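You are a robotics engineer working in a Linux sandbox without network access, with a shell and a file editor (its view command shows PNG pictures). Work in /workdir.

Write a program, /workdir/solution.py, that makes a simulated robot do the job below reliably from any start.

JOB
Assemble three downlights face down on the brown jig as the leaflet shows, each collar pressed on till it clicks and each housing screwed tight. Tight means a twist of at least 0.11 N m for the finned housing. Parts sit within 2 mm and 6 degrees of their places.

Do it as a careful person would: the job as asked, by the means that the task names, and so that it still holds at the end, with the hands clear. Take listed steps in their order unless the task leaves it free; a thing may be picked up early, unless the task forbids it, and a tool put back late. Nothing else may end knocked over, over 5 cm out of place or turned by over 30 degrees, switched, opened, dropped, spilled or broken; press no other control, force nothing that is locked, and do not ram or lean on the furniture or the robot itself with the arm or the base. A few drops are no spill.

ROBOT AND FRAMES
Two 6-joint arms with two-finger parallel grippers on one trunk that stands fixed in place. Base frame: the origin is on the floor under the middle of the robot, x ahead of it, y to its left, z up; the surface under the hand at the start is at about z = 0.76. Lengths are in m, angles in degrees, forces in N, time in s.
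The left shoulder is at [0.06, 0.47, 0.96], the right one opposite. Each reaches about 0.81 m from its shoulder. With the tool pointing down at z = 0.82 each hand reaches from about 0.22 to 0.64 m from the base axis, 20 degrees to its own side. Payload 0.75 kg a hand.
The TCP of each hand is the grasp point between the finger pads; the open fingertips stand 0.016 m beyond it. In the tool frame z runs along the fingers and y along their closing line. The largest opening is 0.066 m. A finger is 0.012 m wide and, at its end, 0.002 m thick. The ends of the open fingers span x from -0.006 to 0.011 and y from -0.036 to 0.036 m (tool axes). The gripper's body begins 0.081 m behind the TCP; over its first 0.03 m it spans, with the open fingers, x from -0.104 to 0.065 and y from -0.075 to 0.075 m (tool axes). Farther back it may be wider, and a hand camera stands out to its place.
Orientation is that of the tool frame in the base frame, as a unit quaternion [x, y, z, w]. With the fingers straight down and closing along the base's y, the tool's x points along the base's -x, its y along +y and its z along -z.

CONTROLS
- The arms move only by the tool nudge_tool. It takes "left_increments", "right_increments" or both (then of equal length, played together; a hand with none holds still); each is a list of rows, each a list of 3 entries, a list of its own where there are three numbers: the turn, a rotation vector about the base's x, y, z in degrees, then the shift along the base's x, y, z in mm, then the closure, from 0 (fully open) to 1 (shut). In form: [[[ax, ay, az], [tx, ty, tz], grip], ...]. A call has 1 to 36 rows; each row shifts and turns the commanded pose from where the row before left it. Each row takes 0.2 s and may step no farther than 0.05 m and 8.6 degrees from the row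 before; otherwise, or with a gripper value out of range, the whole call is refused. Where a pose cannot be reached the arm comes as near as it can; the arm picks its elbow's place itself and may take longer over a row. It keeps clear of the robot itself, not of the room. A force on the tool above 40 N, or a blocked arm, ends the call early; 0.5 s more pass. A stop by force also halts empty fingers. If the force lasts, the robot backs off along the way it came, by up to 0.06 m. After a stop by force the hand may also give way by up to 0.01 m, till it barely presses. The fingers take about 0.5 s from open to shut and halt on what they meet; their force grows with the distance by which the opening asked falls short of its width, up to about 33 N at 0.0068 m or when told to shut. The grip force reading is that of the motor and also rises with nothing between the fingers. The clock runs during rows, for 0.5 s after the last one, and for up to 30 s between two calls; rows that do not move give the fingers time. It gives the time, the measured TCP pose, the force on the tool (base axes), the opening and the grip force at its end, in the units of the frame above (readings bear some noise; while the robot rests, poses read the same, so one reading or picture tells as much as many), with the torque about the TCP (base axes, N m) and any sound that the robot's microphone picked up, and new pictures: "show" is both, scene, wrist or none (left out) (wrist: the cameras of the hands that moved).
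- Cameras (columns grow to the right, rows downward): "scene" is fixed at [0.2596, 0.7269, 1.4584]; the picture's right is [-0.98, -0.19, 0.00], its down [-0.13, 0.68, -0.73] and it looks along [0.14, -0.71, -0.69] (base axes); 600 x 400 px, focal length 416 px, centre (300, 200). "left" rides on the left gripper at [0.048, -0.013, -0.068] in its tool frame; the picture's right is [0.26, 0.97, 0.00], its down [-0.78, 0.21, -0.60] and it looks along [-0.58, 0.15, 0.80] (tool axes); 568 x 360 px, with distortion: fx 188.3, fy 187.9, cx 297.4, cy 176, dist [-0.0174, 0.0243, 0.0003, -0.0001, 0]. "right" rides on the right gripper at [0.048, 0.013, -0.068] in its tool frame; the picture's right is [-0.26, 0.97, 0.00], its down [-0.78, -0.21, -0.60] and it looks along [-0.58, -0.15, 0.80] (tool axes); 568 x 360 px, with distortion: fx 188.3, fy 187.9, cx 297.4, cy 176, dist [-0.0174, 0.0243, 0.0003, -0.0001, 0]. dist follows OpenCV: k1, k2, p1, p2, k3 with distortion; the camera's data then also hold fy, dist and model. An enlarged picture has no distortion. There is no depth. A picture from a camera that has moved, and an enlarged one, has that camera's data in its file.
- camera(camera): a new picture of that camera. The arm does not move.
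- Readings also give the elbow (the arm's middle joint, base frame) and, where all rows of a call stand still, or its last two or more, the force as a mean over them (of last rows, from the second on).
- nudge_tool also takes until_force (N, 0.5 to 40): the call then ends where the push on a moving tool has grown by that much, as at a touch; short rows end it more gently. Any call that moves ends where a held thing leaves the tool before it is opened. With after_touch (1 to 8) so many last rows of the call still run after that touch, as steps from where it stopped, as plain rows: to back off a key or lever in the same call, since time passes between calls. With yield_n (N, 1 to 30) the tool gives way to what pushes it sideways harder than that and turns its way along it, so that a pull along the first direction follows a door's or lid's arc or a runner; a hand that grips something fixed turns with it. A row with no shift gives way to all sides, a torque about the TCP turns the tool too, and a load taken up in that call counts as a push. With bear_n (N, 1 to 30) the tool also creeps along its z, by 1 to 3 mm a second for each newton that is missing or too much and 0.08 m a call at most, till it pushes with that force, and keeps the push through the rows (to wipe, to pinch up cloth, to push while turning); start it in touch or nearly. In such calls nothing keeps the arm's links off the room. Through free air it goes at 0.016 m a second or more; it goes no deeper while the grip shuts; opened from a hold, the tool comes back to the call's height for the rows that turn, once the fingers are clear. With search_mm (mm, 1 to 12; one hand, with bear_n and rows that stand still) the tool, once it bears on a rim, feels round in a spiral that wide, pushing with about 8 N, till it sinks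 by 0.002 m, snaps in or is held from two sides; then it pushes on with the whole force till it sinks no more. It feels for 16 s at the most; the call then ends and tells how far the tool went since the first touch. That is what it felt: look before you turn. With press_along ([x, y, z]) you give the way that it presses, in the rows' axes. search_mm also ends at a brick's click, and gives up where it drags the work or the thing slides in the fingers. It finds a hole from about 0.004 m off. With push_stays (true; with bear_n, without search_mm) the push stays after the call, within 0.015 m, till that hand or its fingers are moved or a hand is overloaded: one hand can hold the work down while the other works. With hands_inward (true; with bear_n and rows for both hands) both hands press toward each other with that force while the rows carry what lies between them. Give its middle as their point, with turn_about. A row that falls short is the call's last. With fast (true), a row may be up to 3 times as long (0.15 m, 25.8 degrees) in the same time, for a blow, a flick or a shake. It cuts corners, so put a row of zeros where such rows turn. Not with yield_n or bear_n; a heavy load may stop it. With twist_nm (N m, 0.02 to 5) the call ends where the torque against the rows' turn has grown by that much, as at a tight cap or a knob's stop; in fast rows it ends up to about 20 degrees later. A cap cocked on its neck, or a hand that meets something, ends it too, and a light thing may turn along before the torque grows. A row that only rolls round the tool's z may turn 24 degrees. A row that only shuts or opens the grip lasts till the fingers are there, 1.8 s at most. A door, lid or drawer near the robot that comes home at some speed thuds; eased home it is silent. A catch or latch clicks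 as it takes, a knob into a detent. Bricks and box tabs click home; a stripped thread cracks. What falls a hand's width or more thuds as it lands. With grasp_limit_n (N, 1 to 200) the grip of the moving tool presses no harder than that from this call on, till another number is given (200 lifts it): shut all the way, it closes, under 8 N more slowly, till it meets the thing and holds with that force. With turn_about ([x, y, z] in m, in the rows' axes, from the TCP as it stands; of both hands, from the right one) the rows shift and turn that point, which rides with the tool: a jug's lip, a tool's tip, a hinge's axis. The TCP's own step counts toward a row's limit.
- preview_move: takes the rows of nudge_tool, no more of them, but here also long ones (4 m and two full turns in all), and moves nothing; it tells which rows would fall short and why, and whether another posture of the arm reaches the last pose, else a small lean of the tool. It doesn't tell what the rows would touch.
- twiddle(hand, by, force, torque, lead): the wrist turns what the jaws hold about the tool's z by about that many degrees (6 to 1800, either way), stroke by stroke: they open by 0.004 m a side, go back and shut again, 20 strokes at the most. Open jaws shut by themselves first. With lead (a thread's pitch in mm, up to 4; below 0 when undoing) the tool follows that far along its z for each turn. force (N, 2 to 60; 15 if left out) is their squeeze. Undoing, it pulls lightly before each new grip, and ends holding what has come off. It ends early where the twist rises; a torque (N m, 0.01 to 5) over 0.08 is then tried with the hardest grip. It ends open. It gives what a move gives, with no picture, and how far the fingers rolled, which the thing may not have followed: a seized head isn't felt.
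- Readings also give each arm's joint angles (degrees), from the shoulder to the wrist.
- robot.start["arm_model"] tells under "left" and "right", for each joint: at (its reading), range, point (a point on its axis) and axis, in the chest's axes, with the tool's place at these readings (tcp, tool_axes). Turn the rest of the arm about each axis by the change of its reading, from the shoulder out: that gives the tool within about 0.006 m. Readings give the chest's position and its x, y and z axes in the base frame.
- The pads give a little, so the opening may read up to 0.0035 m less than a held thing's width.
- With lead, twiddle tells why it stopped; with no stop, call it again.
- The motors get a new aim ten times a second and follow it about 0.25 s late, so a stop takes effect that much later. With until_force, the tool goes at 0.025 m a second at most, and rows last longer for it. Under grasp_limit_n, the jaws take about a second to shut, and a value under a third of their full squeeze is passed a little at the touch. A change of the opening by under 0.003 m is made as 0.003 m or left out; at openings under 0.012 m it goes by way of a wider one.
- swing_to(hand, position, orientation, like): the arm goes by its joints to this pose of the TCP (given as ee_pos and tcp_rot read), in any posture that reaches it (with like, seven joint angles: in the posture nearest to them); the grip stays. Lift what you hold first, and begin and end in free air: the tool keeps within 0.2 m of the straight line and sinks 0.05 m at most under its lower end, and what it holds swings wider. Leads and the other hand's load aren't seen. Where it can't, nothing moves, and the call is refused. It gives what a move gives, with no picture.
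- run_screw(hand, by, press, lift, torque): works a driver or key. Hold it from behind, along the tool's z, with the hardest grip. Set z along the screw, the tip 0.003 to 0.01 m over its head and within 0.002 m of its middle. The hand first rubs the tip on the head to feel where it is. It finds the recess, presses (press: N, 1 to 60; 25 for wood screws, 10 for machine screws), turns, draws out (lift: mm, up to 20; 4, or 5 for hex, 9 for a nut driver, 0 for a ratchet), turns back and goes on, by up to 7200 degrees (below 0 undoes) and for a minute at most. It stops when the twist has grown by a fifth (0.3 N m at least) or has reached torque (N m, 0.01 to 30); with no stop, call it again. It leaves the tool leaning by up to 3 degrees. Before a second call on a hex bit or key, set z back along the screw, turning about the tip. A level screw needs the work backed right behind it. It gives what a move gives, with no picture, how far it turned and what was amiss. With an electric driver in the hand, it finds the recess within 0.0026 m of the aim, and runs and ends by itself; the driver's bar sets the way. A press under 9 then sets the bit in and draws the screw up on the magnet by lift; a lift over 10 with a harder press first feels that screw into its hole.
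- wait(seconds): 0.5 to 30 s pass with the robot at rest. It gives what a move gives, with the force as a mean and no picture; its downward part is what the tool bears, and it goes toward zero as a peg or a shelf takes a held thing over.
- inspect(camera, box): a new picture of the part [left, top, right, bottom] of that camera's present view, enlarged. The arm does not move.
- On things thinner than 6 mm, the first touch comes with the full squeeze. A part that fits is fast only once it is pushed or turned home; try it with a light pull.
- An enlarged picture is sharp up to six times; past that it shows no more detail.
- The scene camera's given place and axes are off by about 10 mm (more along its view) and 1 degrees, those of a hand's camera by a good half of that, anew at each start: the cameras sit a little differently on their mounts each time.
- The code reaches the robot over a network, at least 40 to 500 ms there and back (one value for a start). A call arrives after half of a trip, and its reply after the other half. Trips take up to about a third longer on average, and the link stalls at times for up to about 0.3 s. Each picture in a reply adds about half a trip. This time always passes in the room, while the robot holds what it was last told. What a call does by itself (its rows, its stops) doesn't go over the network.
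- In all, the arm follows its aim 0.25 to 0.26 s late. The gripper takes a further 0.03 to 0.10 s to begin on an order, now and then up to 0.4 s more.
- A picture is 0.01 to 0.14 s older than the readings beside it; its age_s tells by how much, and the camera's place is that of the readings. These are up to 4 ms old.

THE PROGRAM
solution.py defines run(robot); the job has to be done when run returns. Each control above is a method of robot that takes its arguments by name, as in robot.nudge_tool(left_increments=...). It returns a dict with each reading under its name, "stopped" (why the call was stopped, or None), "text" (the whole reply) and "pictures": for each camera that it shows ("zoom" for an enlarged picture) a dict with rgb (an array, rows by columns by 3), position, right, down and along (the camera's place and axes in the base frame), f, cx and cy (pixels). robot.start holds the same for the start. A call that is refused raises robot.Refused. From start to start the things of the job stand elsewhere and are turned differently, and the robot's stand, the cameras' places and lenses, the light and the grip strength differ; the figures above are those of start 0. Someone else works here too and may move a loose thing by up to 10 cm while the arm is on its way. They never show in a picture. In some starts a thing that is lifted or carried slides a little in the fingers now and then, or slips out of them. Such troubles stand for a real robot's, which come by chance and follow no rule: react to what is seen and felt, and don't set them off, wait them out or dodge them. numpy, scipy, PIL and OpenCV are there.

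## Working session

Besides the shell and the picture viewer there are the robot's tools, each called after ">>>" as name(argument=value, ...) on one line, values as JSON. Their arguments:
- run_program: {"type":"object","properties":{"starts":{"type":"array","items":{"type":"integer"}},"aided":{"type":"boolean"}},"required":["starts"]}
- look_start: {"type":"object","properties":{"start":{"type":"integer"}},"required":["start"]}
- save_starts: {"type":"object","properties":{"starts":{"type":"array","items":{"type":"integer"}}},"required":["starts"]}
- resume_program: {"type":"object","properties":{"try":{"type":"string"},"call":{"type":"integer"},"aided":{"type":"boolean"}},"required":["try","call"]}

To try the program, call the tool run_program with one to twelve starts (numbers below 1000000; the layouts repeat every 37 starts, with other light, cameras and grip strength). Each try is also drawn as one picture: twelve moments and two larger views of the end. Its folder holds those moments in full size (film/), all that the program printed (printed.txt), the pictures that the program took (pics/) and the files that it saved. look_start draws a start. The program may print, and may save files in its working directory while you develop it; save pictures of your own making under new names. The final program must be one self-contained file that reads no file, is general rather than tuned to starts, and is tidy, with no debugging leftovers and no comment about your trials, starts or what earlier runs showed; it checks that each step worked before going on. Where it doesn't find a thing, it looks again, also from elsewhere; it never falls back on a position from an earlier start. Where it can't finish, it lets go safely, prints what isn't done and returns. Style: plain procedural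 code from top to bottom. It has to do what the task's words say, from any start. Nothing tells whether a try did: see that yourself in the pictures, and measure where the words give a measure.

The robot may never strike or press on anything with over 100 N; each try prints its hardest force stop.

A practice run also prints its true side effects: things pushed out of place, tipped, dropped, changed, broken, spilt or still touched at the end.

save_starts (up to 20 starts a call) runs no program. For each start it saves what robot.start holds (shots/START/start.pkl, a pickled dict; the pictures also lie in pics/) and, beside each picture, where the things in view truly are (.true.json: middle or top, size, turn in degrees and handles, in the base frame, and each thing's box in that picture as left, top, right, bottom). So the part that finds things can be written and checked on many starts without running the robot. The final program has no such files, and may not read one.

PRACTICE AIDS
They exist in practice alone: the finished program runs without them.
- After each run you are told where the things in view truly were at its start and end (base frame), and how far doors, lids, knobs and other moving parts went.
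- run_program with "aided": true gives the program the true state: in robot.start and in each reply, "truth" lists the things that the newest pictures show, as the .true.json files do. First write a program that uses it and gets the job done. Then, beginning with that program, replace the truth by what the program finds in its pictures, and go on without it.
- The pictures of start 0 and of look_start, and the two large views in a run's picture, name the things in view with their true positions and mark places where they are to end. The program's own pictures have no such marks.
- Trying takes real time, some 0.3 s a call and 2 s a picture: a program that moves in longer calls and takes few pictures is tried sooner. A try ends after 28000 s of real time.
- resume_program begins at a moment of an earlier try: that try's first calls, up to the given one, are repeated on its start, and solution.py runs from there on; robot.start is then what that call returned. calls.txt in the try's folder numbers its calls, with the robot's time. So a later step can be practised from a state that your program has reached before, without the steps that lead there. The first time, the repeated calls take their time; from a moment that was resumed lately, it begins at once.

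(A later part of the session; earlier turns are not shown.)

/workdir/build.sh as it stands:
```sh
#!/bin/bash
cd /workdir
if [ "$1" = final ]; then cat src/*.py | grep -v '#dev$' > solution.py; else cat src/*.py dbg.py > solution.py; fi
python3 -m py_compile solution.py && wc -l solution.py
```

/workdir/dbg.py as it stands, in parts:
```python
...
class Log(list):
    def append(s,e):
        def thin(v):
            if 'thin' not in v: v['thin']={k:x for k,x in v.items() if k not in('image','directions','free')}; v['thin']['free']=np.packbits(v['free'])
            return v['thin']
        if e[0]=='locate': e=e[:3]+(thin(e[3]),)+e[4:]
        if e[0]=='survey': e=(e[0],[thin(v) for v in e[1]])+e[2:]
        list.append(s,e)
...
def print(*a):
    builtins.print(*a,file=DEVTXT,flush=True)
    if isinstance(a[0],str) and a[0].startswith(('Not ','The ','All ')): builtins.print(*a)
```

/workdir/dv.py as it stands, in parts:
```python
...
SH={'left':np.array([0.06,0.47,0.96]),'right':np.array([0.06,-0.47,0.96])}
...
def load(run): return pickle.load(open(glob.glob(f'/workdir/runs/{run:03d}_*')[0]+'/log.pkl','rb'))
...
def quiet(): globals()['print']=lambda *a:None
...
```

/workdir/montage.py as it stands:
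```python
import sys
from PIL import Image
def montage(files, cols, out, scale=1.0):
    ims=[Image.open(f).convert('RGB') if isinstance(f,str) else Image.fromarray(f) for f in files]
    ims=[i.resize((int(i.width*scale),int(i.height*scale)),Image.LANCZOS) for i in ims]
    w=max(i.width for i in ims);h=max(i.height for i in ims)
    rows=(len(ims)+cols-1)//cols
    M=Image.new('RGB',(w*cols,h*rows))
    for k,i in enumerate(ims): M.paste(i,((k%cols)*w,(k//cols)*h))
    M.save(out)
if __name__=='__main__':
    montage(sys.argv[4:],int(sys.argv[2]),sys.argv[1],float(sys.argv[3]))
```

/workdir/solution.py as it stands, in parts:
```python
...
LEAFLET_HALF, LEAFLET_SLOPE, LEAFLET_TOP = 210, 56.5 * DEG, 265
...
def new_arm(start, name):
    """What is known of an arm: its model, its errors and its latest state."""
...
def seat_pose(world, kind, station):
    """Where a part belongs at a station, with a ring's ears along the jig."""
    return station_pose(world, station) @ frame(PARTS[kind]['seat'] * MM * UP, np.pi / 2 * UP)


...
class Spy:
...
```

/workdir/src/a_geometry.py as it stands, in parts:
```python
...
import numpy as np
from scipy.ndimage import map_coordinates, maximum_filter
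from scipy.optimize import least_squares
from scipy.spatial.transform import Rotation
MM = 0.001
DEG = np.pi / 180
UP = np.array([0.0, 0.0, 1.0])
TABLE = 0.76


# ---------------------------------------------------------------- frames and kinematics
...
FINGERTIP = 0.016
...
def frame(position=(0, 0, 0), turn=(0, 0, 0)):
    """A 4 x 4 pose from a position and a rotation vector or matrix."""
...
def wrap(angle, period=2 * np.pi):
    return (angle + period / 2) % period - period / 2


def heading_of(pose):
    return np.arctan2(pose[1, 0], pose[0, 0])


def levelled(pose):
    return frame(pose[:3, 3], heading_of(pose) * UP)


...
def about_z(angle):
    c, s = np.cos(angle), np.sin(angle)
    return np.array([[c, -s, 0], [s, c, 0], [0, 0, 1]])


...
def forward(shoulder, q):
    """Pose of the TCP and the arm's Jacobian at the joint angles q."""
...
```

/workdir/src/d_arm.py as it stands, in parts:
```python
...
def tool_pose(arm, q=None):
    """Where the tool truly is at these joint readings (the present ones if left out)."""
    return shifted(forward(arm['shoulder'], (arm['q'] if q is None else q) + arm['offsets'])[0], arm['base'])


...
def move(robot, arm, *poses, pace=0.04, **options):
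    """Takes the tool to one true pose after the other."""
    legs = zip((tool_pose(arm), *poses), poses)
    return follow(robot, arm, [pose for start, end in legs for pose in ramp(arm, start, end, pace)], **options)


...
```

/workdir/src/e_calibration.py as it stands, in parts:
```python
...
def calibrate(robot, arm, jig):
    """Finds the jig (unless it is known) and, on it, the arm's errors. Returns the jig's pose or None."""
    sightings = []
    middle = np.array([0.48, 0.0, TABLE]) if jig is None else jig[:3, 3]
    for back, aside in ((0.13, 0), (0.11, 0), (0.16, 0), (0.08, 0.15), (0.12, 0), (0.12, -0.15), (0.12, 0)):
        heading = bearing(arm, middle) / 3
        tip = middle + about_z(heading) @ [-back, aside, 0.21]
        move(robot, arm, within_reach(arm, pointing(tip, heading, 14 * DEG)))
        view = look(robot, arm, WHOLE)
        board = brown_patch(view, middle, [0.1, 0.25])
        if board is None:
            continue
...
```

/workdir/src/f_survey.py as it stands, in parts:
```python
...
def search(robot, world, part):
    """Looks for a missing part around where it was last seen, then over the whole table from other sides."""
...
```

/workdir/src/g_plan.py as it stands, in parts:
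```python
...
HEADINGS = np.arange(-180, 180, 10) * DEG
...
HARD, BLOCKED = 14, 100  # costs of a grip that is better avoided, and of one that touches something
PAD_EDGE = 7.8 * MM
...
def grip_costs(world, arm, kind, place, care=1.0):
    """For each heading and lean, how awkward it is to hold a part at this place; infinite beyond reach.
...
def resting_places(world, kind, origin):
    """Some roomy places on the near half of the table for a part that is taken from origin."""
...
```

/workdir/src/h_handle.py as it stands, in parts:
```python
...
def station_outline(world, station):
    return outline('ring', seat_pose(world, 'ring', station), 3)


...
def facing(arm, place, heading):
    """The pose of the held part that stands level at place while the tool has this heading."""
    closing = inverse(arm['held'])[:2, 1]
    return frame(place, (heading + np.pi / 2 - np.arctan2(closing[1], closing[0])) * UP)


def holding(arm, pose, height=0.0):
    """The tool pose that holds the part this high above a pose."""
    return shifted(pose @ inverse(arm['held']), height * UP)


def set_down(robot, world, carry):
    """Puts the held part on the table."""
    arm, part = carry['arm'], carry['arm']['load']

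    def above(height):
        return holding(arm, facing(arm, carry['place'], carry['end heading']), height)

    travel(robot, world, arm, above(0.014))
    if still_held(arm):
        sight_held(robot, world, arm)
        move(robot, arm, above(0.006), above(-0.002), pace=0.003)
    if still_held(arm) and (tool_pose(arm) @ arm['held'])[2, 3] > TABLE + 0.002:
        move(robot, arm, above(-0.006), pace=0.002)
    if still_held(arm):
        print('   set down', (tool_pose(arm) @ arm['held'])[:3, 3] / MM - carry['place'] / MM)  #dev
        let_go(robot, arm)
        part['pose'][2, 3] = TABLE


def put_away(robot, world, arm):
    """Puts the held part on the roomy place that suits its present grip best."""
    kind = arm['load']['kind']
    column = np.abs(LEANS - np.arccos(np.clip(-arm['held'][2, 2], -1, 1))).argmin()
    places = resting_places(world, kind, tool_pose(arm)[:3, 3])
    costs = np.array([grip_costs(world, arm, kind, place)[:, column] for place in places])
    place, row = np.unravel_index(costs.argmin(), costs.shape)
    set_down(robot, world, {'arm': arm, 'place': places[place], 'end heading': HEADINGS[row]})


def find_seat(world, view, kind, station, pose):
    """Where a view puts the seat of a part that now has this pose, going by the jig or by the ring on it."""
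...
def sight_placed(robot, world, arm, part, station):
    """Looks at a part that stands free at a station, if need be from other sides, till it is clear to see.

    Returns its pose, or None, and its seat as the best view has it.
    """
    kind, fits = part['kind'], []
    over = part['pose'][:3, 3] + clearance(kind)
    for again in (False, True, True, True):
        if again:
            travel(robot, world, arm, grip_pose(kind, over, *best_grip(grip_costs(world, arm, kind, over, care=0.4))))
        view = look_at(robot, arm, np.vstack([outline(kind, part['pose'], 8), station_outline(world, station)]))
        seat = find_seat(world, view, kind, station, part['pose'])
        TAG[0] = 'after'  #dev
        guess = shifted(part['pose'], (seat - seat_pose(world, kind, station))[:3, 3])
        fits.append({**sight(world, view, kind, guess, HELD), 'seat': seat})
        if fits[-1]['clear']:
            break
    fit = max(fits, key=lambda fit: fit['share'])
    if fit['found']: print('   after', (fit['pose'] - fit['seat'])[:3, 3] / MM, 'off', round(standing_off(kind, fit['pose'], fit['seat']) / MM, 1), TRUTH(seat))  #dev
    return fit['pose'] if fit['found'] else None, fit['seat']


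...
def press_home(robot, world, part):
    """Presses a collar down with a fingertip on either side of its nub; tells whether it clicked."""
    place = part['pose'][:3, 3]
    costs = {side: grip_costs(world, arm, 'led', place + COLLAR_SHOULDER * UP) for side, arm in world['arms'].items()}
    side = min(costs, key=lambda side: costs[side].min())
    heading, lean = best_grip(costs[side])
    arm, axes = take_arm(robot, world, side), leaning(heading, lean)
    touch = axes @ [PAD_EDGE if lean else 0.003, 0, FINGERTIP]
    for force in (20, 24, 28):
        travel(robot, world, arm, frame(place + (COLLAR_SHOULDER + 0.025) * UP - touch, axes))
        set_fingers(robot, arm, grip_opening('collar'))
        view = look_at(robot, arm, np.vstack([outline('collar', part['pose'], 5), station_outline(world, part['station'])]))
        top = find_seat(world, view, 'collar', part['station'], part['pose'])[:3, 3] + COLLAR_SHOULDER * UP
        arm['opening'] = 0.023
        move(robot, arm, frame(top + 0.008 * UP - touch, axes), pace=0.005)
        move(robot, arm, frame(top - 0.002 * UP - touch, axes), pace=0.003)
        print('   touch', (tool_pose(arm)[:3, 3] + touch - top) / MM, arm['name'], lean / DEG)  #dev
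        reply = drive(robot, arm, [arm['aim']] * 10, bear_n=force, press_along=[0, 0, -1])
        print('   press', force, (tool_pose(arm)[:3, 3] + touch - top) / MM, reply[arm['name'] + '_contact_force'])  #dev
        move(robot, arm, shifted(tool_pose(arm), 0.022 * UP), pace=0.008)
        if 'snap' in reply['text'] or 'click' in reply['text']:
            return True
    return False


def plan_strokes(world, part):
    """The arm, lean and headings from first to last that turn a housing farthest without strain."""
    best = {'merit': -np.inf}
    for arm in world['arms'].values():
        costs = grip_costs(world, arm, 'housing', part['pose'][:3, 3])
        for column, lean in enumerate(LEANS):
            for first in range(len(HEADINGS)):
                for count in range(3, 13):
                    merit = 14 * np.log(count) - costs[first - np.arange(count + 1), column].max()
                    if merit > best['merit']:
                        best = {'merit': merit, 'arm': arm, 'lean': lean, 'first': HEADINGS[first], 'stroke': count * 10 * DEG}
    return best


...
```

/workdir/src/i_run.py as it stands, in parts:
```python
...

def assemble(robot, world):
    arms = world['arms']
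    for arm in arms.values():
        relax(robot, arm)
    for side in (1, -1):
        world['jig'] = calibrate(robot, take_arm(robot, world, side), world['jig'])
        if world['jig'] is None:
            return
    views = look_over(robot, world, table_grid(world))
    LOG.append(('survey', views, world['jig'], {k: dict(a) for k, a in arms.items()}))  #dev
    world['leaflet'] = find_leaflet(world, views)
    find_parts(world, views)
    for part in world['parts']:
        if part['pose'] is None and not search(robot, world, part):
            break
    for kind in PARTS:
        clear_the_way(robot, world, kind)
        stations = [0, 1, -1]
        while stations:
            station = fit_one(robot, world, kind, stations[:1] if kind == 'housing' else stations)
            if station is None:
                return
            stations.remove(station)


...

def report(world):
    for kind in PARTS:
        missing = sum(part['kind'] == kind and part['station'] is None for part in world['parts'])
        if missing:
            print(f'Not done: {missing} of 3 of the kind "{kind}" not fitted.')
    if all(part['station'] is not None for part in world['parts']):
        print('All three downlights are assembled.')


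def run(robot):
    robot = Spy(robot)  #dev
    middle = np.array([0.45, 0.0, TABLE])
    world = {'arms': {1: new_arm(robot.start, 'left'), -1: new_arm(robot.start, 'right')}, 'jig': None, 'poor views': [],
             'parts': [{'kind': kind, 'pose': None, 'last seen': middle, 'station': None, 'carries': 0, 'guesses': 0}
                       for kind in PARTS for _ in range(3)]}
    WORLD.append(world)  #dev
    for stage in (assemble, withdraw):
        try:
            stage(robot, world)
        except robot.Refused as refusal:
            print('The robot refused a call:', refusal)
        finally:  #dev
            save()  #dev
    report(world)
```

```bash
cd /workdir && python3 - <<'EOF'
p='src/h_handle.py'; s=open(p).read()
def rep(a,b):
    global s
    assert s.count(a)==1,a
    s=s.replace(a,b)
rep('''    """Puts the held part on the table."""
    arm, part = carry['arm'], carry['arm']['load']

    def above(height):
        return holding(arm, facing(arm, carry['place'], carry['end heading']), height)
''','''    """Puts the held part down at the carry's place."""
    arm, part, place = carry['arm'], carry['arm']['load'], carry['place']

    def above(height):
        return holding(arm, facing(arm, place, carry['end heading']), height)
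''')
rep("[2, 3] > TABLE + 0.002:\n        move(robot, arm, above(-0.006)","[2, 3] > place[2] + 0.002:\n        move(robot, arm, above(-0.006)")
rep("        part['pose'][2, 3] = TABLE\n","        part['pose'][2, 3] = place[2]\n")
rep('''    """Puts the held part on the roomy place that suits its present grip best."""''','''    """Puts the held part on the roomy place that suits its present grip best, else back where it came from."""''')
rep('''    places = resting_places(world, kind, tool_pose(arm)[:3, 3])
    costs = np.array([grip_costs(world, arm, kind, place)[:, column] for place in places])
''','''    places = resting_places(world, kind, tool_pose(arm)[:3, 3]) + [arm['load']['last seen']]
    costs = np.array([grip_costs(world, arm, kind, place)[:, column] for place in places])
    costs[-1] += HARD
''')
rep("for count in range(3, 13):","for count in range(1, 13):")
open(p,'w').write(s)
p='src/i_run.py'; s=open(p).read()
rep('''        except robot.Refused as refusal:
            print('The robot refused a call:', refusal)
''','''        except Exception as error:  # whatever ends the work, the hands still have to let go and come clear
            print('The work was broken off:', repr(error))
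            print('The trace', __import__('traceback').format_exc())  #dev
''')
open(p,'w').write(s)
EOF
./build.sh
```

```text
1611 solution.py
```

>>> run_program(starts=[45,46,47,48,49,51], aided=true)

```text
start 45: the program ran to its end; ended at 1232 s after 657 calls; force stops 0; side effects: none; picture: runs/041_start45/film.png
truly, at the start (base frame, m): trim ring middle [0.303, 0.252, 0.766], turned 151.0 degrees; small bowl middle [0.58, 0.166, 0.773], turned -121.0 degrees; spot lens middle [0.35, -0.158, 0.765], turned -90.0 degrees; led module middle [0.244, -0.317, 0.765], turned -109.0 degrees; trim ring middle [0.418, -0.009, 0.766], turned 21.0 degrees; small bowl middle [0.263, 0.139, 0.773], turned -94.0 degrees; led module middle [0.37, -0.274, 0.765], turned 12.0 degrees; trim ring middle [0.456, 0.305, 0.766], turned -156.0 degrees; small bowl middle [0.575, -0.041, 0.773], turned 16.0 degrees; spot lens middle [0.253, -0.087, 0.765], turned -138.0 degrees; led module middle [0.276, -0.658, 0.765], turned 138.0 degrees; small collar middle [0.305, -0.246, 0.771], turned -27.0 degrees; finned housing middle [0.388, -0.637, 0.791], turned -55.0 degrees; small collar middle [0.452, -0.45, 0.771], turned -65.0 degrees; finned housing middle [0.342, -0.457, 0.791], turned 131.0 degrees; small collar middle [0.599, -0.282, 0.771], turned -104.0 degrees
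truly, at the end (base frame, m): trim ring middle [0.47, -0.109, 0.778], turned 91.0 degrees; small bowl middle [0.47, -0.11, 0.788], turned 168.0 degrees; spot lens middle [0.47, -0.225, 0.804], turned -115.0 degrees; trim ring middle [0.47, -0.34, 0.778], turned -91.0 degrees; small bowl middle [0.47, -0.225, 0.788], turned -149.0 degrees; led module middle [0.47, -0.225, 0.817], turned 9.0 degrees; trim ring middle [0.47, -0.224, 0.778], turned 91.0 degrees; finned housing middle [0.47, -0.224, 0.806], turned -173.0 degrees; finned housing middle [0.47, -0.109, 0.806], turned -8.0 degrees; finned housing middle [0.47, -0.34, 0.806], turned 2.0 degrees; LED test bulb middle [0.567, 0.599, 0.69], turned 0.0 degrees; wide downlight housing middle [0.659, 0.372, 0.777], turned -90.0 degrees
All three downlights are assembled.

start 46: the program ran to its end; ended at 1323 s after 688 calls; force stops 0; side effects: none; picture: runs/041_start46/film.png
truly, at the start (base frame, m): trim ring middle [0.283, 0.273, 0.766], turned 57.0 degrees; small bowl middle [0.313, 0.113, 0.773], turned -114.0 degrees; spot lens middle [0.297, 0.029, 0.765], turned 144.0 degrees; led module middle [0.544, -0.345, 0.765], turned 71.0 degrees; trim ring middle [0.4, 0.229, 0.766], turned -109.0 degrees; small bowl middle [0.506, 0.426, 0.773], turned 87.0 degrees; led module middle [0.254, -0.213, 0.765], turned 174.0 degrees; trim ring middle [0.513, 0.256, 0.766], turned -84.0 degrees; small bowl middle [0.358, 0.455, 0.773], turned 18.0 degrees; spot lens middle [0.319, -0.278, 0.765], turned -2.0 degrees; led module middle [0.337, -0.038, 0.765], turned 55.0 degrees; small collar middle [0.405, -0.251, 0.771], turned -84.0 degrees; finned housing middle [0.338, -0.152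, 0.791], turned 51.0 degrees; small collar middle [0.567, -0.145, 0.771], turned -9.0 degrees; finned housing middle [0.593, -0.228, 0.791], turned -35.0 degrees; small collar middle [0.504, -0.263, 0.771], turned -15.0 degrees
truly, at the end (base frame, m): trim ring middle [0.47, -0.025, 0.778], turned 90.0 degrees; small bowl middle [0.47, -0.14, 0.788], turned -144.0 degrees; led module middle [0.47, -0.025, 0.817], turned 112.0 degrees; trim ring middle [0.47, -0.14, 0.778], turned -89.0 degrees; led module middle [0.47, 0.09, 0.817], turned -136.0 degrees; trim ring middle [0.47, 0.09, 0.778], turned -89.0 degrees; small bowl middle [0.47, 0.09, 0.788], turned -21.0 degrees; spot lens middle [0.471, -0.026, 0.804], turned -45.0 degrees; led module middle [0.47, -0.14, 0.817], turned 35.0 degrees; small collar middle [0.47, -0.025, 0.805], turned -85.0 degrees; finned housing middle [0.47, -0.025, 0.806], turned -128.0 degrees; finned housing middle [0.47, -0.14, 0.806], turned 167.0 degrees; small collar middle [0.47, -0.14, 0.805], turned -4.0 degrees; finned housing middle [0.47, 0.09, 0.806], turned 150.0 degrees; wide downlight housing middle [0.659, 0.572, 0.777], turned -90.0 degrees
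All three downlights are assembled.

start 47: the program ran to its end; ended at 1355 s after 717 calls; force stops 0; side effects: none; picture: runs/041_start47/film.png
truly, at the start (base frame, m): trim ring middle [0.333, 0.337, 0.766], turned 169.0 degrees; small bowl middle [0.35, 0.528, 0.773], turned 28.0 degrees; spot lens middle [0.317, -0.029, 0.765], turned 161.0 degrees; led module middle [0.316, -0.082, 0.765], turned -71.0 degrees; trim ring middle [0.331, 0.217, 0.766], turned -145.0 degrees; small bowl middle [0.336, 0.448, 0.773], turned -8.0 degrees; spot lens middle [0.259, 0.101, 0.765], turned 125.0 degrees; led module middle [0.503, -0.117, 0.765], turned -6.0 degrees; trim ring middle [0.53, 0.308, 0.766], turned -71.0 degrees; small bowl middle [0.434, 0.425, 0.773], turned 152.0 degrees; spot lens middle [0.313, 0.068, 0.765], turned 137.0 degrees; led module middle [0.617, -0.003, 0.765], turned 145.0 degrees; small collar middle [0.537, -0.313, 0.771], turned -78.0 degrees; finned housing middle [0.404, -0.359, 0.791], turned 105.0 degrees; small collar middle [0.38, -0.078, 0.771], turned -149.0 degrees; finned housing middle [0.358, -0.255, 0.791], turned -123.0 degrees
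truly, at the end (base frame, m): trim ring middle [0.47, 0.076, 0.778], turned 91.0 degrees; small bowl middle [0.47, 0.19, 0.788], turned -13.0 degrees; spot lens middle [0.47, 0.076, 0.804], turned 158.0 degrees; led module middle [0.47, -0.04, 0.817], turned -81.0 degrees; trim ring middle [0.47, -0.04, 0.778], turned -91.0 degrees; small bowl middle [0.47, -0.04, 0.788], turned -90.0 degrees; spot lens middle [0.47, 0.191, 0.804], turned 153.0 degrees; led module middle [0.47, 0.076, 0.817], turned -28.0 degrees; trim ring middle [0.47, 0.191, 0.778], turned -90.0 degrees; small bowl middle [0.47, 0.075, 0.788], turned 110.0 degrees; spot lens middle [0.47, -0.039, 0.804], turned 127.0 degrees; small collar middle [0.47, -0.04, 0.805], turned -51.0 degrees; finned housing middle [0.47, 0.191, 0.806], turned -5.0 degrees; small collar middle [0.47, 0.19, 0.805], turned -80.0 degrees; finned housing middle [0.47, -0.04, 0.806], turned 77.0 degrees; small collar middle [0.47, 0.075, 0.805], turned 7.0 degrees
All three downlights are assembled.

start 48: the program ran to its end; ended at 1538 s after 740 calls; force stops 0; side effects: none; picture: runs/041_start48/film.png
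truly, at the start (base frame, m): trim ring middle [0.298, 0.406, 0.766], turned 113.0 degrees; small bowl middle [0.243, 0.208, 0.773], turned -6.0 degrees; led module middle [0.3, -0.16, 0.765], turned 94.0 degrees; trim ring middle [0.408, 0.343, 0.766], turned 2.0 degrees; small bowl middle [0.428, 0.421, 0.773], turned 11.0 degrees; spot lens middle [0.287, 0.131, 0.765], turned 24.0 degrees; led module middle [0.308, 0.29, 0.765], turned 127.0 degrees; trim ring middle [0.52, 0.317, 0.766], turned -13.0 degrees; small bowl middle [0.53, 0.456, 0.773], turned 153.0 degrees; led module middle [0.389, -0.334, 0.765], turned -102.0 degrees; small collar middle [0.256, -0.371, 0.771], turned 133.0 degrees; finned housing middle [0.29, -0.286, 0.791], turned 130.0 degrees; small collar middle [0.632, -0.03, 0.771], turned -20.0 degrees; finned housing middle [0.392, -0.25, 0.791], turned 139.0 degrees; small collar middle [0.572, -0.156, 0.771], turned 82.0 degrees; finned housing middle [0.678, -0.19, 0.791], turned -68.0 degrees
truly, at the end (base frame, m): trim ring middle [0.469, -0.04, 0.778], turned 90.0 degrees; trim ring middle [0.47, 0.191, 0.778], turned -89.0 degrees; small bowl middle [0.47, 0.19, 0.788], turned -18.0 degrees; trim ring middle [0.47, 0.074, 0.778], turned -89.0 degrees; small bowl middle [0.47, 0.075, 0.788], turned 108.0 degrees; finned housing middle [0.47, 0.191, 0.806], turned -2.0 degrees; finned housing middle [0.47, 0.074, 0.806], turned 9.0 degrees; finned housing middle [0.469, -0.04, 0.806], turned 131.0 degrees; wide downlight housing middle [0.659, 0.672, 0.777], turned -90.0 degrees
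All three downlights are assembled.

start 49: the program ran to its end; ended at 1311 s after 703 calls; force stops 0; side effects: none; picture: runs/041_start49/film.png
truly, at the start (base frame, m): trim ring middle [0.355, 0.07, 0.766], turned 78.0 degrees; small bowl middle [0.352, 0.375, 0.773], turned -92.0 degrees; led module middle [0.342, -0.235, 0.765], turned 27.0 degrees; trim ring middle [0.414, 0.285, 0.766], turned -94.0 degrees; small bowl middle [0.463, 0.405, 0.773], turned -141.0 degrees; spot lens middle [0.325, -0.031, 0.765], turned 80.0 degrees; led module middle [0.569, -0.23, 0.765], turned 108.0 degrees; trim ring middle [0.532, 0.286, 0.766], turned -97.0 degrees; small bowl middle [0.262, 0.126, 0.773], turned 37.0 degrees; led module middle [0.326, -0.461, 0.765], turned -3.0 degrees; small collar middle [0.285, -0.301, 0.771], turned 161.0 degrees; finned housing middle [0.541, -0.332, 0.791], turned 3.0 degrees; small collar middle [0.406, -0.364, 0.771], turned 33.0 degrees; finned housing middle [0.575, -0.101, 0.791], turned -60.0 degrees; small collar middle [0.549, 0.005, 0.771], turned 162.0 degrees; finned housing middle [0.665, -0.149, 0.791], turned 172.0 degrees
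truly, at the end (base frame, m): trim ring middle [0.47, 0.089, 0.778], turned 91.0 degrees; small bowl middle [0.47, -0.025, 0.788], turned -163.0 degrees; led module middle [0.471, -0.14, 0.817], turned 25.0 degrees; trim ring middle [0.47, -0.141, 0.778], turned -90.0 degrees; small bowl middle [0.47, 0.09, 0.788], turned -170.0 degrees; trim ring middle [0.47, -0.025, 0.778], turned -90.0 degrees; small bowl middle [0.47, -0.14, 0.788], turned 2.0 degrees; led module middle [0.47, 0.09, 0.817], turned 81.0 degrees; small collar middle [0.47, 0.09, 0.805], turned -156.0 degrees; finned housing middle [0.47, -0.025, 0.806], turned -147.0 degrees; small collar middle [0.47, -0.14, 0.805], turned 51.0 degrees; small collar middle [0.47, -0.025, 0.805], turned 171.0 degrees; finned housing middle [0.47, -0.141, 0.806], turned -28.0 degrees; wide downlight housing middle [0.659, 0.572, 0.777], turned -90.0 degrees
All three downlights are assembled.

start 51: the program ran to its end; ended at 1349 s after 691 calls; force stops 0; side effects: none; picture: runs/041_start51/film.png
truly, at the start (base frame, m): trim ring middle [0.298, 0.217, 0.766], turned 32.0 degrees; small bowl middle [0.274, 0.045, 0.773], turned -67.0 degrees; spot lens middle [0.382, 0.31, 0.765], turned 126.0 degrees; led module middle [0.566, -0.288, 0.765], turned 162.0 degrees; trim ring middle [0.438, 0.209, 0.766], turned -2.0 degrees; small bowl middle [0.506, 0.491, 0.773], turned 131.0 degrees; spot lens middle [0.28, -0.2, 0.765], turned -15.0 degrees; led module middle [0.552, -0.022, 0.765], turned 47.0 degrees; trim ring middle [0.323, 0.43, 0.766], turned 147.0 degrees; small bowl middle [0.495, 0.394, 0.773], turned 10.0 degrees; spot lens middle [0.343, -0.05, 0.765],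 turned -101.0 degrees; led module middle [0.428, -0.303, 0.765], turned 88.0 degrees; small collar middle [0.364, -0.303, 0.771], turned -105.0 degrees; finned housing middle [0.331, -0.381, 0.791], turned 119.0 degrees; small collar middle [0.5, -0.265, 0.771], turned 58.0 degrees; finned housing middle [0.476, -0.367, 0.791], turned 170.0 degrees
truly, at the end (base frame, m): trim ring middle [0.47, -0.026, 0.778], turned -89.0 degrees; small bowl middle [0.47, -0.14, 0.788], turned -99.0 degrees; led module middle [0.47, -0.139, 0.817], turned 180.0 degrees; trim ring middle [0.47, -0.14, 0.778], turned -89.0 degrees; small bowl middle [0.47, -0.025, 0.788], turned 42.0 degrees; trim ring middle [0.47, 0.09, 0.778], turned 90.0 degrees; small bowl middle [0.47, 0.09, 0.788], turned -21.0 degrees; spot lens middle [0.47, -0.026, 0.804], turned -111.0 degrees; led module middle [0.47, -0.025, 0.817], turned 96.0 degrees; small collar middle [0.47, -0.14, 0.805], turned -97.0 degrees; finned housing middle [0.47, 0.09, 0.806], turned -2.0 degrees; small collar middle [0.47, -0.025, 0.805], turned 74.0 degrees; finned housing middle [0.47, -0.026, 0.806], turned 21.0 degrees; small collar middle [0.47, 0.09, 0.805], turned 132.0 degrees; finned housing middle [0.47, -0.14, 0.806], turned 141.0 degrees; wide downlight housing middle [0.659, 0.572, 0.777], turned -90.0 degrees
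All three downlights are assembled.
```

```bash
cd /workdir && python3 st.py 41
```

```text
041_start45 found 18  rin:r8d rin:l0>m rin:r0d rin:l0> rin:r0d bow:l0> bow:r0d bow:l8> bow:r0d bow:r27d len:r0d len:r0d len:r0Ld col:r0dp col:r0dp col:r8dp led:r0d led:r0d led:r0d hou:r0dT908 hou:r0dT906 hou:r0mdT907 cpu=103
041_start46 found 18  rin:l0md rin:l8> rin:r0d rin:l21d bow:l0d bow:r15d bow:l21d len:r0dL len:r8dL len:r32>mmm len:l0d col:r0mdp col:r8dp col:r8>m col:l0dp led:r0d led:r8d led:r0>m led:l0d hou:r8dT906 hou:r0> hou:l0dT906 hou:r8mmdT907 cpu=119
041_start47 found 19  hou:r27>m rin:l0d rin:l0LP rin:l8d rin:l27d bow:l0d bow:l8d bow:l0> bow:r8d len:l0d len:l8d len:r8d col:l8dp col:r8dp col:r0> col:l0dp led:r8d led:r8> led:l15mmmmd led:r46>mmm led:l0d hou:l8dT903 hou:r0>m hou:l0dT904 hou:r8mdT904 cpu=118
041_start48 found 19  rin:l0d rin:l0LP rin:l0d rin:l0> rin:r8d bow:l0d bow:l0d bow:l0> bow:r8dd len:l0d len:l0d len:l8> len:r8md col:r8mmdp col:r0> col:l0dp col:r43>m col:l0dp led:l0d led:r8d led:r0> led:l0Ld hou:r0> hou:l0dT907 hou:r0> hou:l0LdT910 hou:r27mdT903 cpu=133
041_start49 found 18  rin:l0d rin:l0> rin:r0d rin:l21Ld bow:l0d bow:r15d bow:l0> bow:r15d len:r0md len:l0d len:r15d col:l32>m col:r0mdp col:r15dp col:r0> col:l0dp led:r0d led:r15d led:r0>m led:l0d hou:r15dT906 hou:r21> hou:l0dT903 hou:r32> hou:r0dT902 cpu=119
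041_start51 found 18  rin:l0d rin:l0> rin:r0d rin:l0> rin:r8d bow:r0d bow:l0d bow:l21d len:r0dL len:l0d len:r8dL col:r0dp col:r8mdpp col:r0>m col:l0dp led:r0d led:r8d led:r27> led:l0d hou:r8dT906 hou:r0> hou:l0dT909 hou:r32> hou:r0dT905 cpu=124
```

```bash
cd /workdir && cat runs/03[4-9]*/dev.txt runs/041*/dev.txt | grep HEARD | sed 's/[0-9.]\+/N/g' | sort | uniq -c; cat runs/03[4-9]*/dev.txt runs/041*/dev.txt | grep -A1 HEARD | grep -v 'HEARD\|^--' | awk '{print $1,$2}' | sort | uniq -c; grep -h -B3 -A4 '   press 20' runs/041_start51/dev.txt | cut -c1-150 | sed -n 9,22p; cat runs/03[4-9]*/dev.txt runs/041*/dev.txt | grep 'STOPPED' | sed 's/[0-9.]\+/N/g' | sort | uniq -c | cut -c1-220
```

```text
    108    HEARD heard: snap
    107 press 20
      1 press 24
--
   after [ 0.38  0.7  -0.43] off -0.3 rin(470,-25,12-25,t0,y-90) bow(470,-25,15-41,t0) len(471,-25,38-49,t0) col(471,-25,35-58,t0)
     base  ring 0.77 [ 0.14 -0.37  0.19 -0.05  0.14  0.04]
   touch [1.35 1.54 0.74] right 14.999999999999998
   press 20 [ 8.04  8.94 -0.77] [0.6, 0.3, 20.6]
     base  ring 0.76 [ 0.38 -0.13  0.27 -0.02  0.11  0.01]
   touch [ 0.03 -0.01 -1.51] right 14.999999999999998
   HEARD heard: snap
   press 24 [ 6.92  7.86 -0.46] [-2.4, -3.1, 25.3]
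--
     base  ring 0.78 [-0.73  0.21  0.33 -0.01 -0.11  0.08]
   touch [ 0.74 -0.36  0.45] left 8.0
   HEARD heard: snap
   press 20 [ 3.23 -2.51 -0.26] [-4.0, 4.4, 21.6]
      1    STOPPED stopped in row N (left hand): the held thing left the tool; the commanded pose is now the measured one
     76    STOPPED stopped in row N (left hand): the torque grew by the amount asked; the commanded pose is now the measured one
      2    STOPPED stopped in row N (right hand): the held thing left the tool; the commanded pose is now the measured one
    136    STOPPED stopped in row N (right hand): the torque grew by the amount asked; the commanded pose is now the measured one
```

```bash
cd /workdir && ./build.sh final && awk 'length>120{print FILENAME": "FNR": "length": "$0}' solution.py; grep -n 'TAG\|LOG\|TRUTH\|CLOCK\|Spy\|WORLD\|print(' solution.py; python3 - <<'EOF'
import ast,re
src=open('/workdir/solution.py').read(); t=ast.parse(src)
names=[n.id for n in ast.walk(t) if isinstance(n,ast.Name) and isinstance(n.ctx,ast.Load)]
for n in t.body:
    if isinstance(n,ast.FunctionDef) and n.name not in names: print('unused def',n.name)
    if isinstance(n,(ast.Import,ast.ImportFrom)):
        for a in n.names:
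            if (a.asname or a.name) not in names: print('unused import',a.name)
    if isinstance(n,ast.Assign):
        for x in ast.walk(n.targets[0]):
            if isinstance(x,ast.Name) and x.id not in names: print('unused const',x.id)
for f in [n for n in ast.walk(t) if isinstance(n,ast.FunctionDef)]:
    loads={x.id for x in ast.walk(f) if isinstance(x,ast.Name) and isinstance(x.ctx,ast.Load)}
    stores={x.id for x in ast.walk(f) if isinstance(x,ast.Name) and isinstance(x.ctx,ast.Store)}|{a.arg for a in f.args.args}
    if stores-loads-{'_'}: print(f.name,'unused',stores-loads-{'_'})
    if not ast.get_docstring(f) and f.end_lineno-f.lineno>4: print('no doc',f.name)
EOF
./build.sh
```

```text
1532 solution.py
solution.py: 916: 121:     sheet = np.max([z * np.cos(LEAFLET_SLOPE) - x * np.sin(LEAFLET_SLOPE), np.abs(y) - LEAFLET_HALF, z - LEAFLET_TOP], 0)
solution.py: 971: 130:         total = total + np.where(np.abs(wrap(HEADINGS[None] - HEADINGS[:, None] - turn, np.pi)) < 5.1 * DEG, 0, np.inf)[..., None]
solution.py: 1338: 124:         view = look_at(robot, arm, np.vstack([outline('collar', part['pose'], 5), station_outline(world, part['station'])]))
solution.py: 1360: 127:                         best = {'merit': merit, 'arm': arm, 'lean': lean, 'first': HEADINGS[first], 'stroke': count * 10 * DEG}
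solution.py: 1474: 126:         part['station'], part['pose'] = station, frame(seat_pose(world, kind, station)[:3, 3], levelled(part['pose'])[:3, :3])
solution.py: 1524: 121:     world = {'arms': {1: new_arm(robot.start, 'left'), -1: new_arm(robot.start, 'right')}, 'jig': None, 'poor views': [],
1517:            print(f'Not done: {missing} of 3 of the kind "{kind}" not fitted.')
1519:        print('All three downlights are assembled.')
1531:            print('The work was broken off:', repr(error))
unused import map_coordinates
unused import maximum_filter
unused def run
no doc assemble
no doc report
no doc run
no doc misfit
1611 solution.py
```

```bash
cd /workdir && cat > k9.py <<'EOF'
from dv import *
quiet()
import builtins,re
rows=[]
for d in sorted(glob.glob('runs/03[4-9]_*')+glob.glob('runs/04[1-9]*')):
    try: L=pickle.load(open(d+'/log.pkl','rb'))
    except Exception: continue
    F=[e for e in L if e[0]=='follow' and e[7]=='press_home']
    T=open(d+'/dev.txt').read().split('\n')
    P=[]
    for i,l in enumerate(T):
        if l.startswith('   touch'):
            t=np.array(re.search(r'\[(.*?)\]',l)[1].split(),float); heard='HEARD' in T[i+1]
            l2=T[i+1+heard]; m=re.findall(r'\[(.*?)\]',l2)
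            P.append((t,np.array(m[0].split(),float),np.array(m[1].split(','),float),heard,float(l.split()[-1])))
    assert len(F)==3*len(P),(len(F),len(P))
    for k,p in enumerate(P): rows.append((d,F[3*k+1][1],F[3*k+1][4])+p)
pickle.dump(rows,open('press.pkl','wb'))
builtins.print(len(rows))
EOF
python3 k9.py; cat > k10.py <<'EOF'
from dv import *
quiet()
import builtins
rows=pickle.load(open('press.pkl','rb'))
A=[];b=[]
for d,h,q,t,p,f,heard,lean in rows:
    pose,J=forward(SH[h],np.array(q)); tip=pose[:3,:3]@[0.0078 if lean else 0.003,0,0.016]
    Jt=J[:3]+np.cross(J[3:].T,tip).T
    A.append(Jt[:2]*Jt[2]*20*1e3); b.append((p-t)[:2])
A=np.array(A);b=np.array(b)
c=np.linalg.lstsq(A.reshape(-1,6)[:,1:5],b.ravel(),rcond=None)[0]
r=b-A[...,1:5]@c
builtins.print(c,np.sqrt((b**2).sum(1).mean()),np.sqrt((r**2).sum(1).mean()))
out=[]
for (d,h,q,t,p,f,heard,lean),bb,rr in zip(rows,b,r):
    pose=forward(SH[h],np.array(q))[0]; R=about_z(-q[0])[:2,:2]
    out.append((round(lean),np.linalg.norm(pose[:2,3]-SH[h][:2]).round(2),(R@bb).round(1),(R@(bb-rr)).round(1),(R@f[:2]).round(0),f[2],heard))
for o in sorted(out,key=lambda o:(o[0],o[1]))[::3]: builtins.print(*o)
EOF
python3 k10.py
```

```text
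Traceback (most recent call last):
  File "/workdir/k9.py", line 16, in <module>
    assert len(F)==3*len(P),(len(F),len(P))
           ^^^^^^^^^^^^^^^^
AssertionError: (0, 3)
Traceback (most recent call last):
  File "/workdir/k10.py", line 4, in <module>
    rows=pickle.load(open('press.pkl','rb'))
                     ~~~~^^^^^^^^^^^^^^^^^^
FileNotFoundError: [Errno 2] No such file or directory: 'press.pkl'
```

```bash
cd /workdir && sed -i "s/    assert len(F)==3\*len(P),(len(F),len(P))/    if len(F)!=3*len(P): builtins.print(d,len(F),len(P)); continue/" k9.py && python3 k9.py && python3 k10.py
```

```text
runs/034_start10 0 3
runs/034_start13 0 3
runs/034_start3 0 3
runs/034_start7 0 3
94
[ 0.003 -0.002  0.004  0.019] 4.7178437871553145 1.1507477973363396
0 0.43 [1.  0.2] [0.4 0.1] [-3. -0.] 21.1 True
0 0.48 [1.1 0.6] [0.9 0.1] [-6.  1.] 21.4 True
0 0.5 [1.3 0.2] [1.1 0.1] [-3. -0.] 20.6 True
0 0.5 [1.4 0.4] [1.  0.2] [-6.  0.] 20.6 True
0 0.53 [1.7 0.2] [2.  0.1] [-8.  0.] 20.8 True
0 0.53 [2.1 0.5] [2.1 0.1] [-4.  1.] 19.8 True
0 0.53 [ 1.6 -0.4] [1.8 0.1] [-7.  0.] 20.0 True
0 0.53 [1.5 0.1] [2.  0.1] [-5. -0.] 21.6 True
0 0.53 [ 1.5 -0.2] [1.9 0.1] [-6. -1.] 21.4 True
0 0.54 [1.9 0.1] [ 1.4 -0.3] [-3.  1.] 19.7 True
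0 0.54 [ 1.9 -0.3] [1.7 0. ] [-6.  0.] 21.3 True
0 0.54 [ 1.5 -0.6] [1.9 0.1] [-7. -0.] 21.8 True
0 0.55 [2.3 0.4] [1.7 0.2] [-6.  0.] 21.6 True
0 0.56 [2.8 0.5] [ 2.  -0.2] [-5.  1.] 21.6 True
0 0.56 [ 1.6 -0.5] [ 2.5 -0.1] [-7. -0.] 21.4 True
8 0.56 [ 2.2 -0. ] [3.3 0.1] [-10.  -1.] 20.4 True
8 0.57 [ 6.9 -0.3] [3.7 0.1] [-10.   0.] 21.5 True
8 0.57 [3.7 0.1] [3.8 0.1] [-8.  0.] 21.4 True
8 0.58 [ 2.1 -0.6] [3.8 0.2] [-9. -1.] 21.3 True
8 0.6 [5.4 0.4] [4.6 0.1] [-7.  0.] 21.8 True
15 0.6 [8.3 0.7] [5.5 0. ] [-5. -0.] 20.6 True
15 0.61 [ 4.3 -0. ] [6.2 0. ] [-4. -1.] 21.8 True
15 0.61 [5.4 0.3] [6.5 0. ] [-10.  -1.] 21.7 True
15 0.61 [6.3 0.9] [6.4 0. ] [-9.  0.] 22.4 True
15 0.61 [ 5.9 -0.4] [ 6.2 -0. ] [-2. -0.] 21.9 True
15 0.61 [ 5.3 -0.3] [ 6.7 -0. ] [-5. -0.] 23.3 True
15 0.61 [7.  0.4] [6.4 0. ] [-1. -0.] 20.8 True
15 0.61 [ 6.8 -0.2] [6. 0.] [-7.  0.] 22.0 True
15 0.62 [5.8 0.5] [ 6.4 -0.1] [-4. -0.] 21.6 True
21 0.63 [8.1 0.1] [ 8.3 -0.1] [-5. -0.] 20.3 True
21 0.63 [7.9 0.3] [ 7.7 -0. ] [-4.  1.] 21.4 True
21 0.64 [9.5 0.5] [ 8.2 -0.1] [-4. -1.] 20.6 True
```

```bash
cd /workdir && python3 - <<'EOF'
def edit(p,*pairs):
    s=open(p).read()
    for a,b in pairs:
        assert s.count(a)==1,a
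        s=s.replace(a,b)
    open(p,'w').write(s)
edit('src/a_geometry.py',("from scipy.ndimage import map_coordinates, maximum_filter\n",""))
edit('src/g_plan.py',
('''    sheet = np.max([z * np.cos(LEAFLET_SLOPE) - x * np.sin(LEAFLET_SLOPE), np.abs(y) - LEAFLET_HALF, z - LEAFLET_TOP], 0)
    return np.r_[np.maximum(aside, points[:, 2:] - cylinders[:, 2]).min(0), board, (sheet.min() - 4) * MM]
''','''    in_front = z * np.cos(LEAFLET_SLOPE) - x * np.sin(LEAFLET_SLOPE)
    sheet = (np.max([in_front, np.abs(y) - LEAFLET_HALF, z - LEAFLET_TOP], 0).min() - 4) * MM
    return np.r_[np.maximum(aside, points[:, 2:] - cylinders[:, 2]).min(0), board, sheet]
'''),
('''        total = total + np.where(np.abs(wrap(HEADINGS[None] - HEADINGS[:, None] - turn, np.pi)) < 5.1 * DEG, 0, np.inf)[..., None]
''','''        total[np.abs(wrap(HEADINGS[None] - HEADINGS[:, None] - turn, np.pi)) > 5.1 * DEG] = np.inf
'''))
edit('src/h_handle.py',
('''    """Presses a collar down with a fingertip on either side of its nub; tells whether it clicked."""
    place = part['pose'][:3, 3]
''','''    """Presses a collar down with a fingertip on either side of its nub; tells whether it clicked.

    A leaning hand's tips slide ahead as the wrist gives under the push, so they set down short of the middle.
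    """
    place, station = part['pose'][:3, 3], part['station']
'''),
('''    touch = axes @ [PAD_EDGE if lean else 0.003, 0, FINGERTIP]
''','''    touch = axes @ [PAD_EDGE if lean else 0.003, 0, FINGERTIP] + axes[:, 2] * [0.019, 0.019, 0]
'''),
('''station_outline(world, part['station'])]))
        top = find_seat(world, view, 'collar', part['station'], part['pose'])''','''station_outline(world, station)]))
        top = find_seat(world, view, 'collar', station, part['pose'])'''),
('''                        best = {'merit': merit, 'arm': arm, 'lean': lean, 'first': HEADINGS[first], 'stroke': count * 10 * DEG}
''','''                        best = {'merit': merit, 'arm': arm, 'lean': lean, 'first': HEADINGS[first],
                                'stroke': count * 10 * DEG}
'''))
edit('src/i_run.py',
('''        part['station'], part['pose'] = station, frame(seat_pose(world, kind, station)[:3, 3], levelled(part['pose'])[:3, :3])
''','''        part['station'] = station
        part['pose'] = frame(seat_pose(world, kind, station)[:3, 3], heading_of(part['pose']) * UP)
'''),
('''def assemble(robot, world):
''','''def assemble(robot, world):
    """Calibrates, finds the parts, and does each of the leaflet's steps at all stations; ends at one that fails."""
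'''),
('''def report(world):
''','''def report(world):
    """Prints what isn't done."""
'''),
('''def run(robot):
    robot = Spy(robot)  #dev
    middle = np.array([0.45, 0.0, TABLE])
    world = {'arms': {1: new_arm(robot.start, 'left'), -1: new_arm(robot.start, 'right')}, 'jig': None, 'poor views': [],
             'parts': [{'kind': kind, 'pose': None, 'last seen': middle, 'station': None, 'carries': 0, 'guesses': 0}
                       for kind in PARTS for _ in range(3)]}
''','''def run(robot):
    robot = Spy(robot)  #dev
    parts = [{'kind': kind, 'pose': None, 'last seen': AHEAD, 'station': None, 'carries': 0, 'guesses': 0}
             for kind in PARTS for _ in range(3)]
    arms = {1: new_arm(robot.start, 'left'), -1: new_arm(robot.start, 'right')}
    world = {'arms': arms, 'parts': parts, 'jig': None, 'leaflet': None, 'poor views': []}
'''))
edit('src/a_geometry.py',("TABLE = 0.76\n","TABLE = 0.76\nAHEAD = np.array([0.48, 0.0, TABLE])  # the middle of the hands' common reach, where a search begins\n"))
edit('src/e_calibration.py',("np.array([0.48, 0.0, TABLE]) if jig is None","AHEAD if jig is None"))
EOF
./build.sh final && awk 'length>120{print FNR": "length": "$0}' solution.py; ./build.sh
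```

```text
1540 solution.py
1619 solution.py
```

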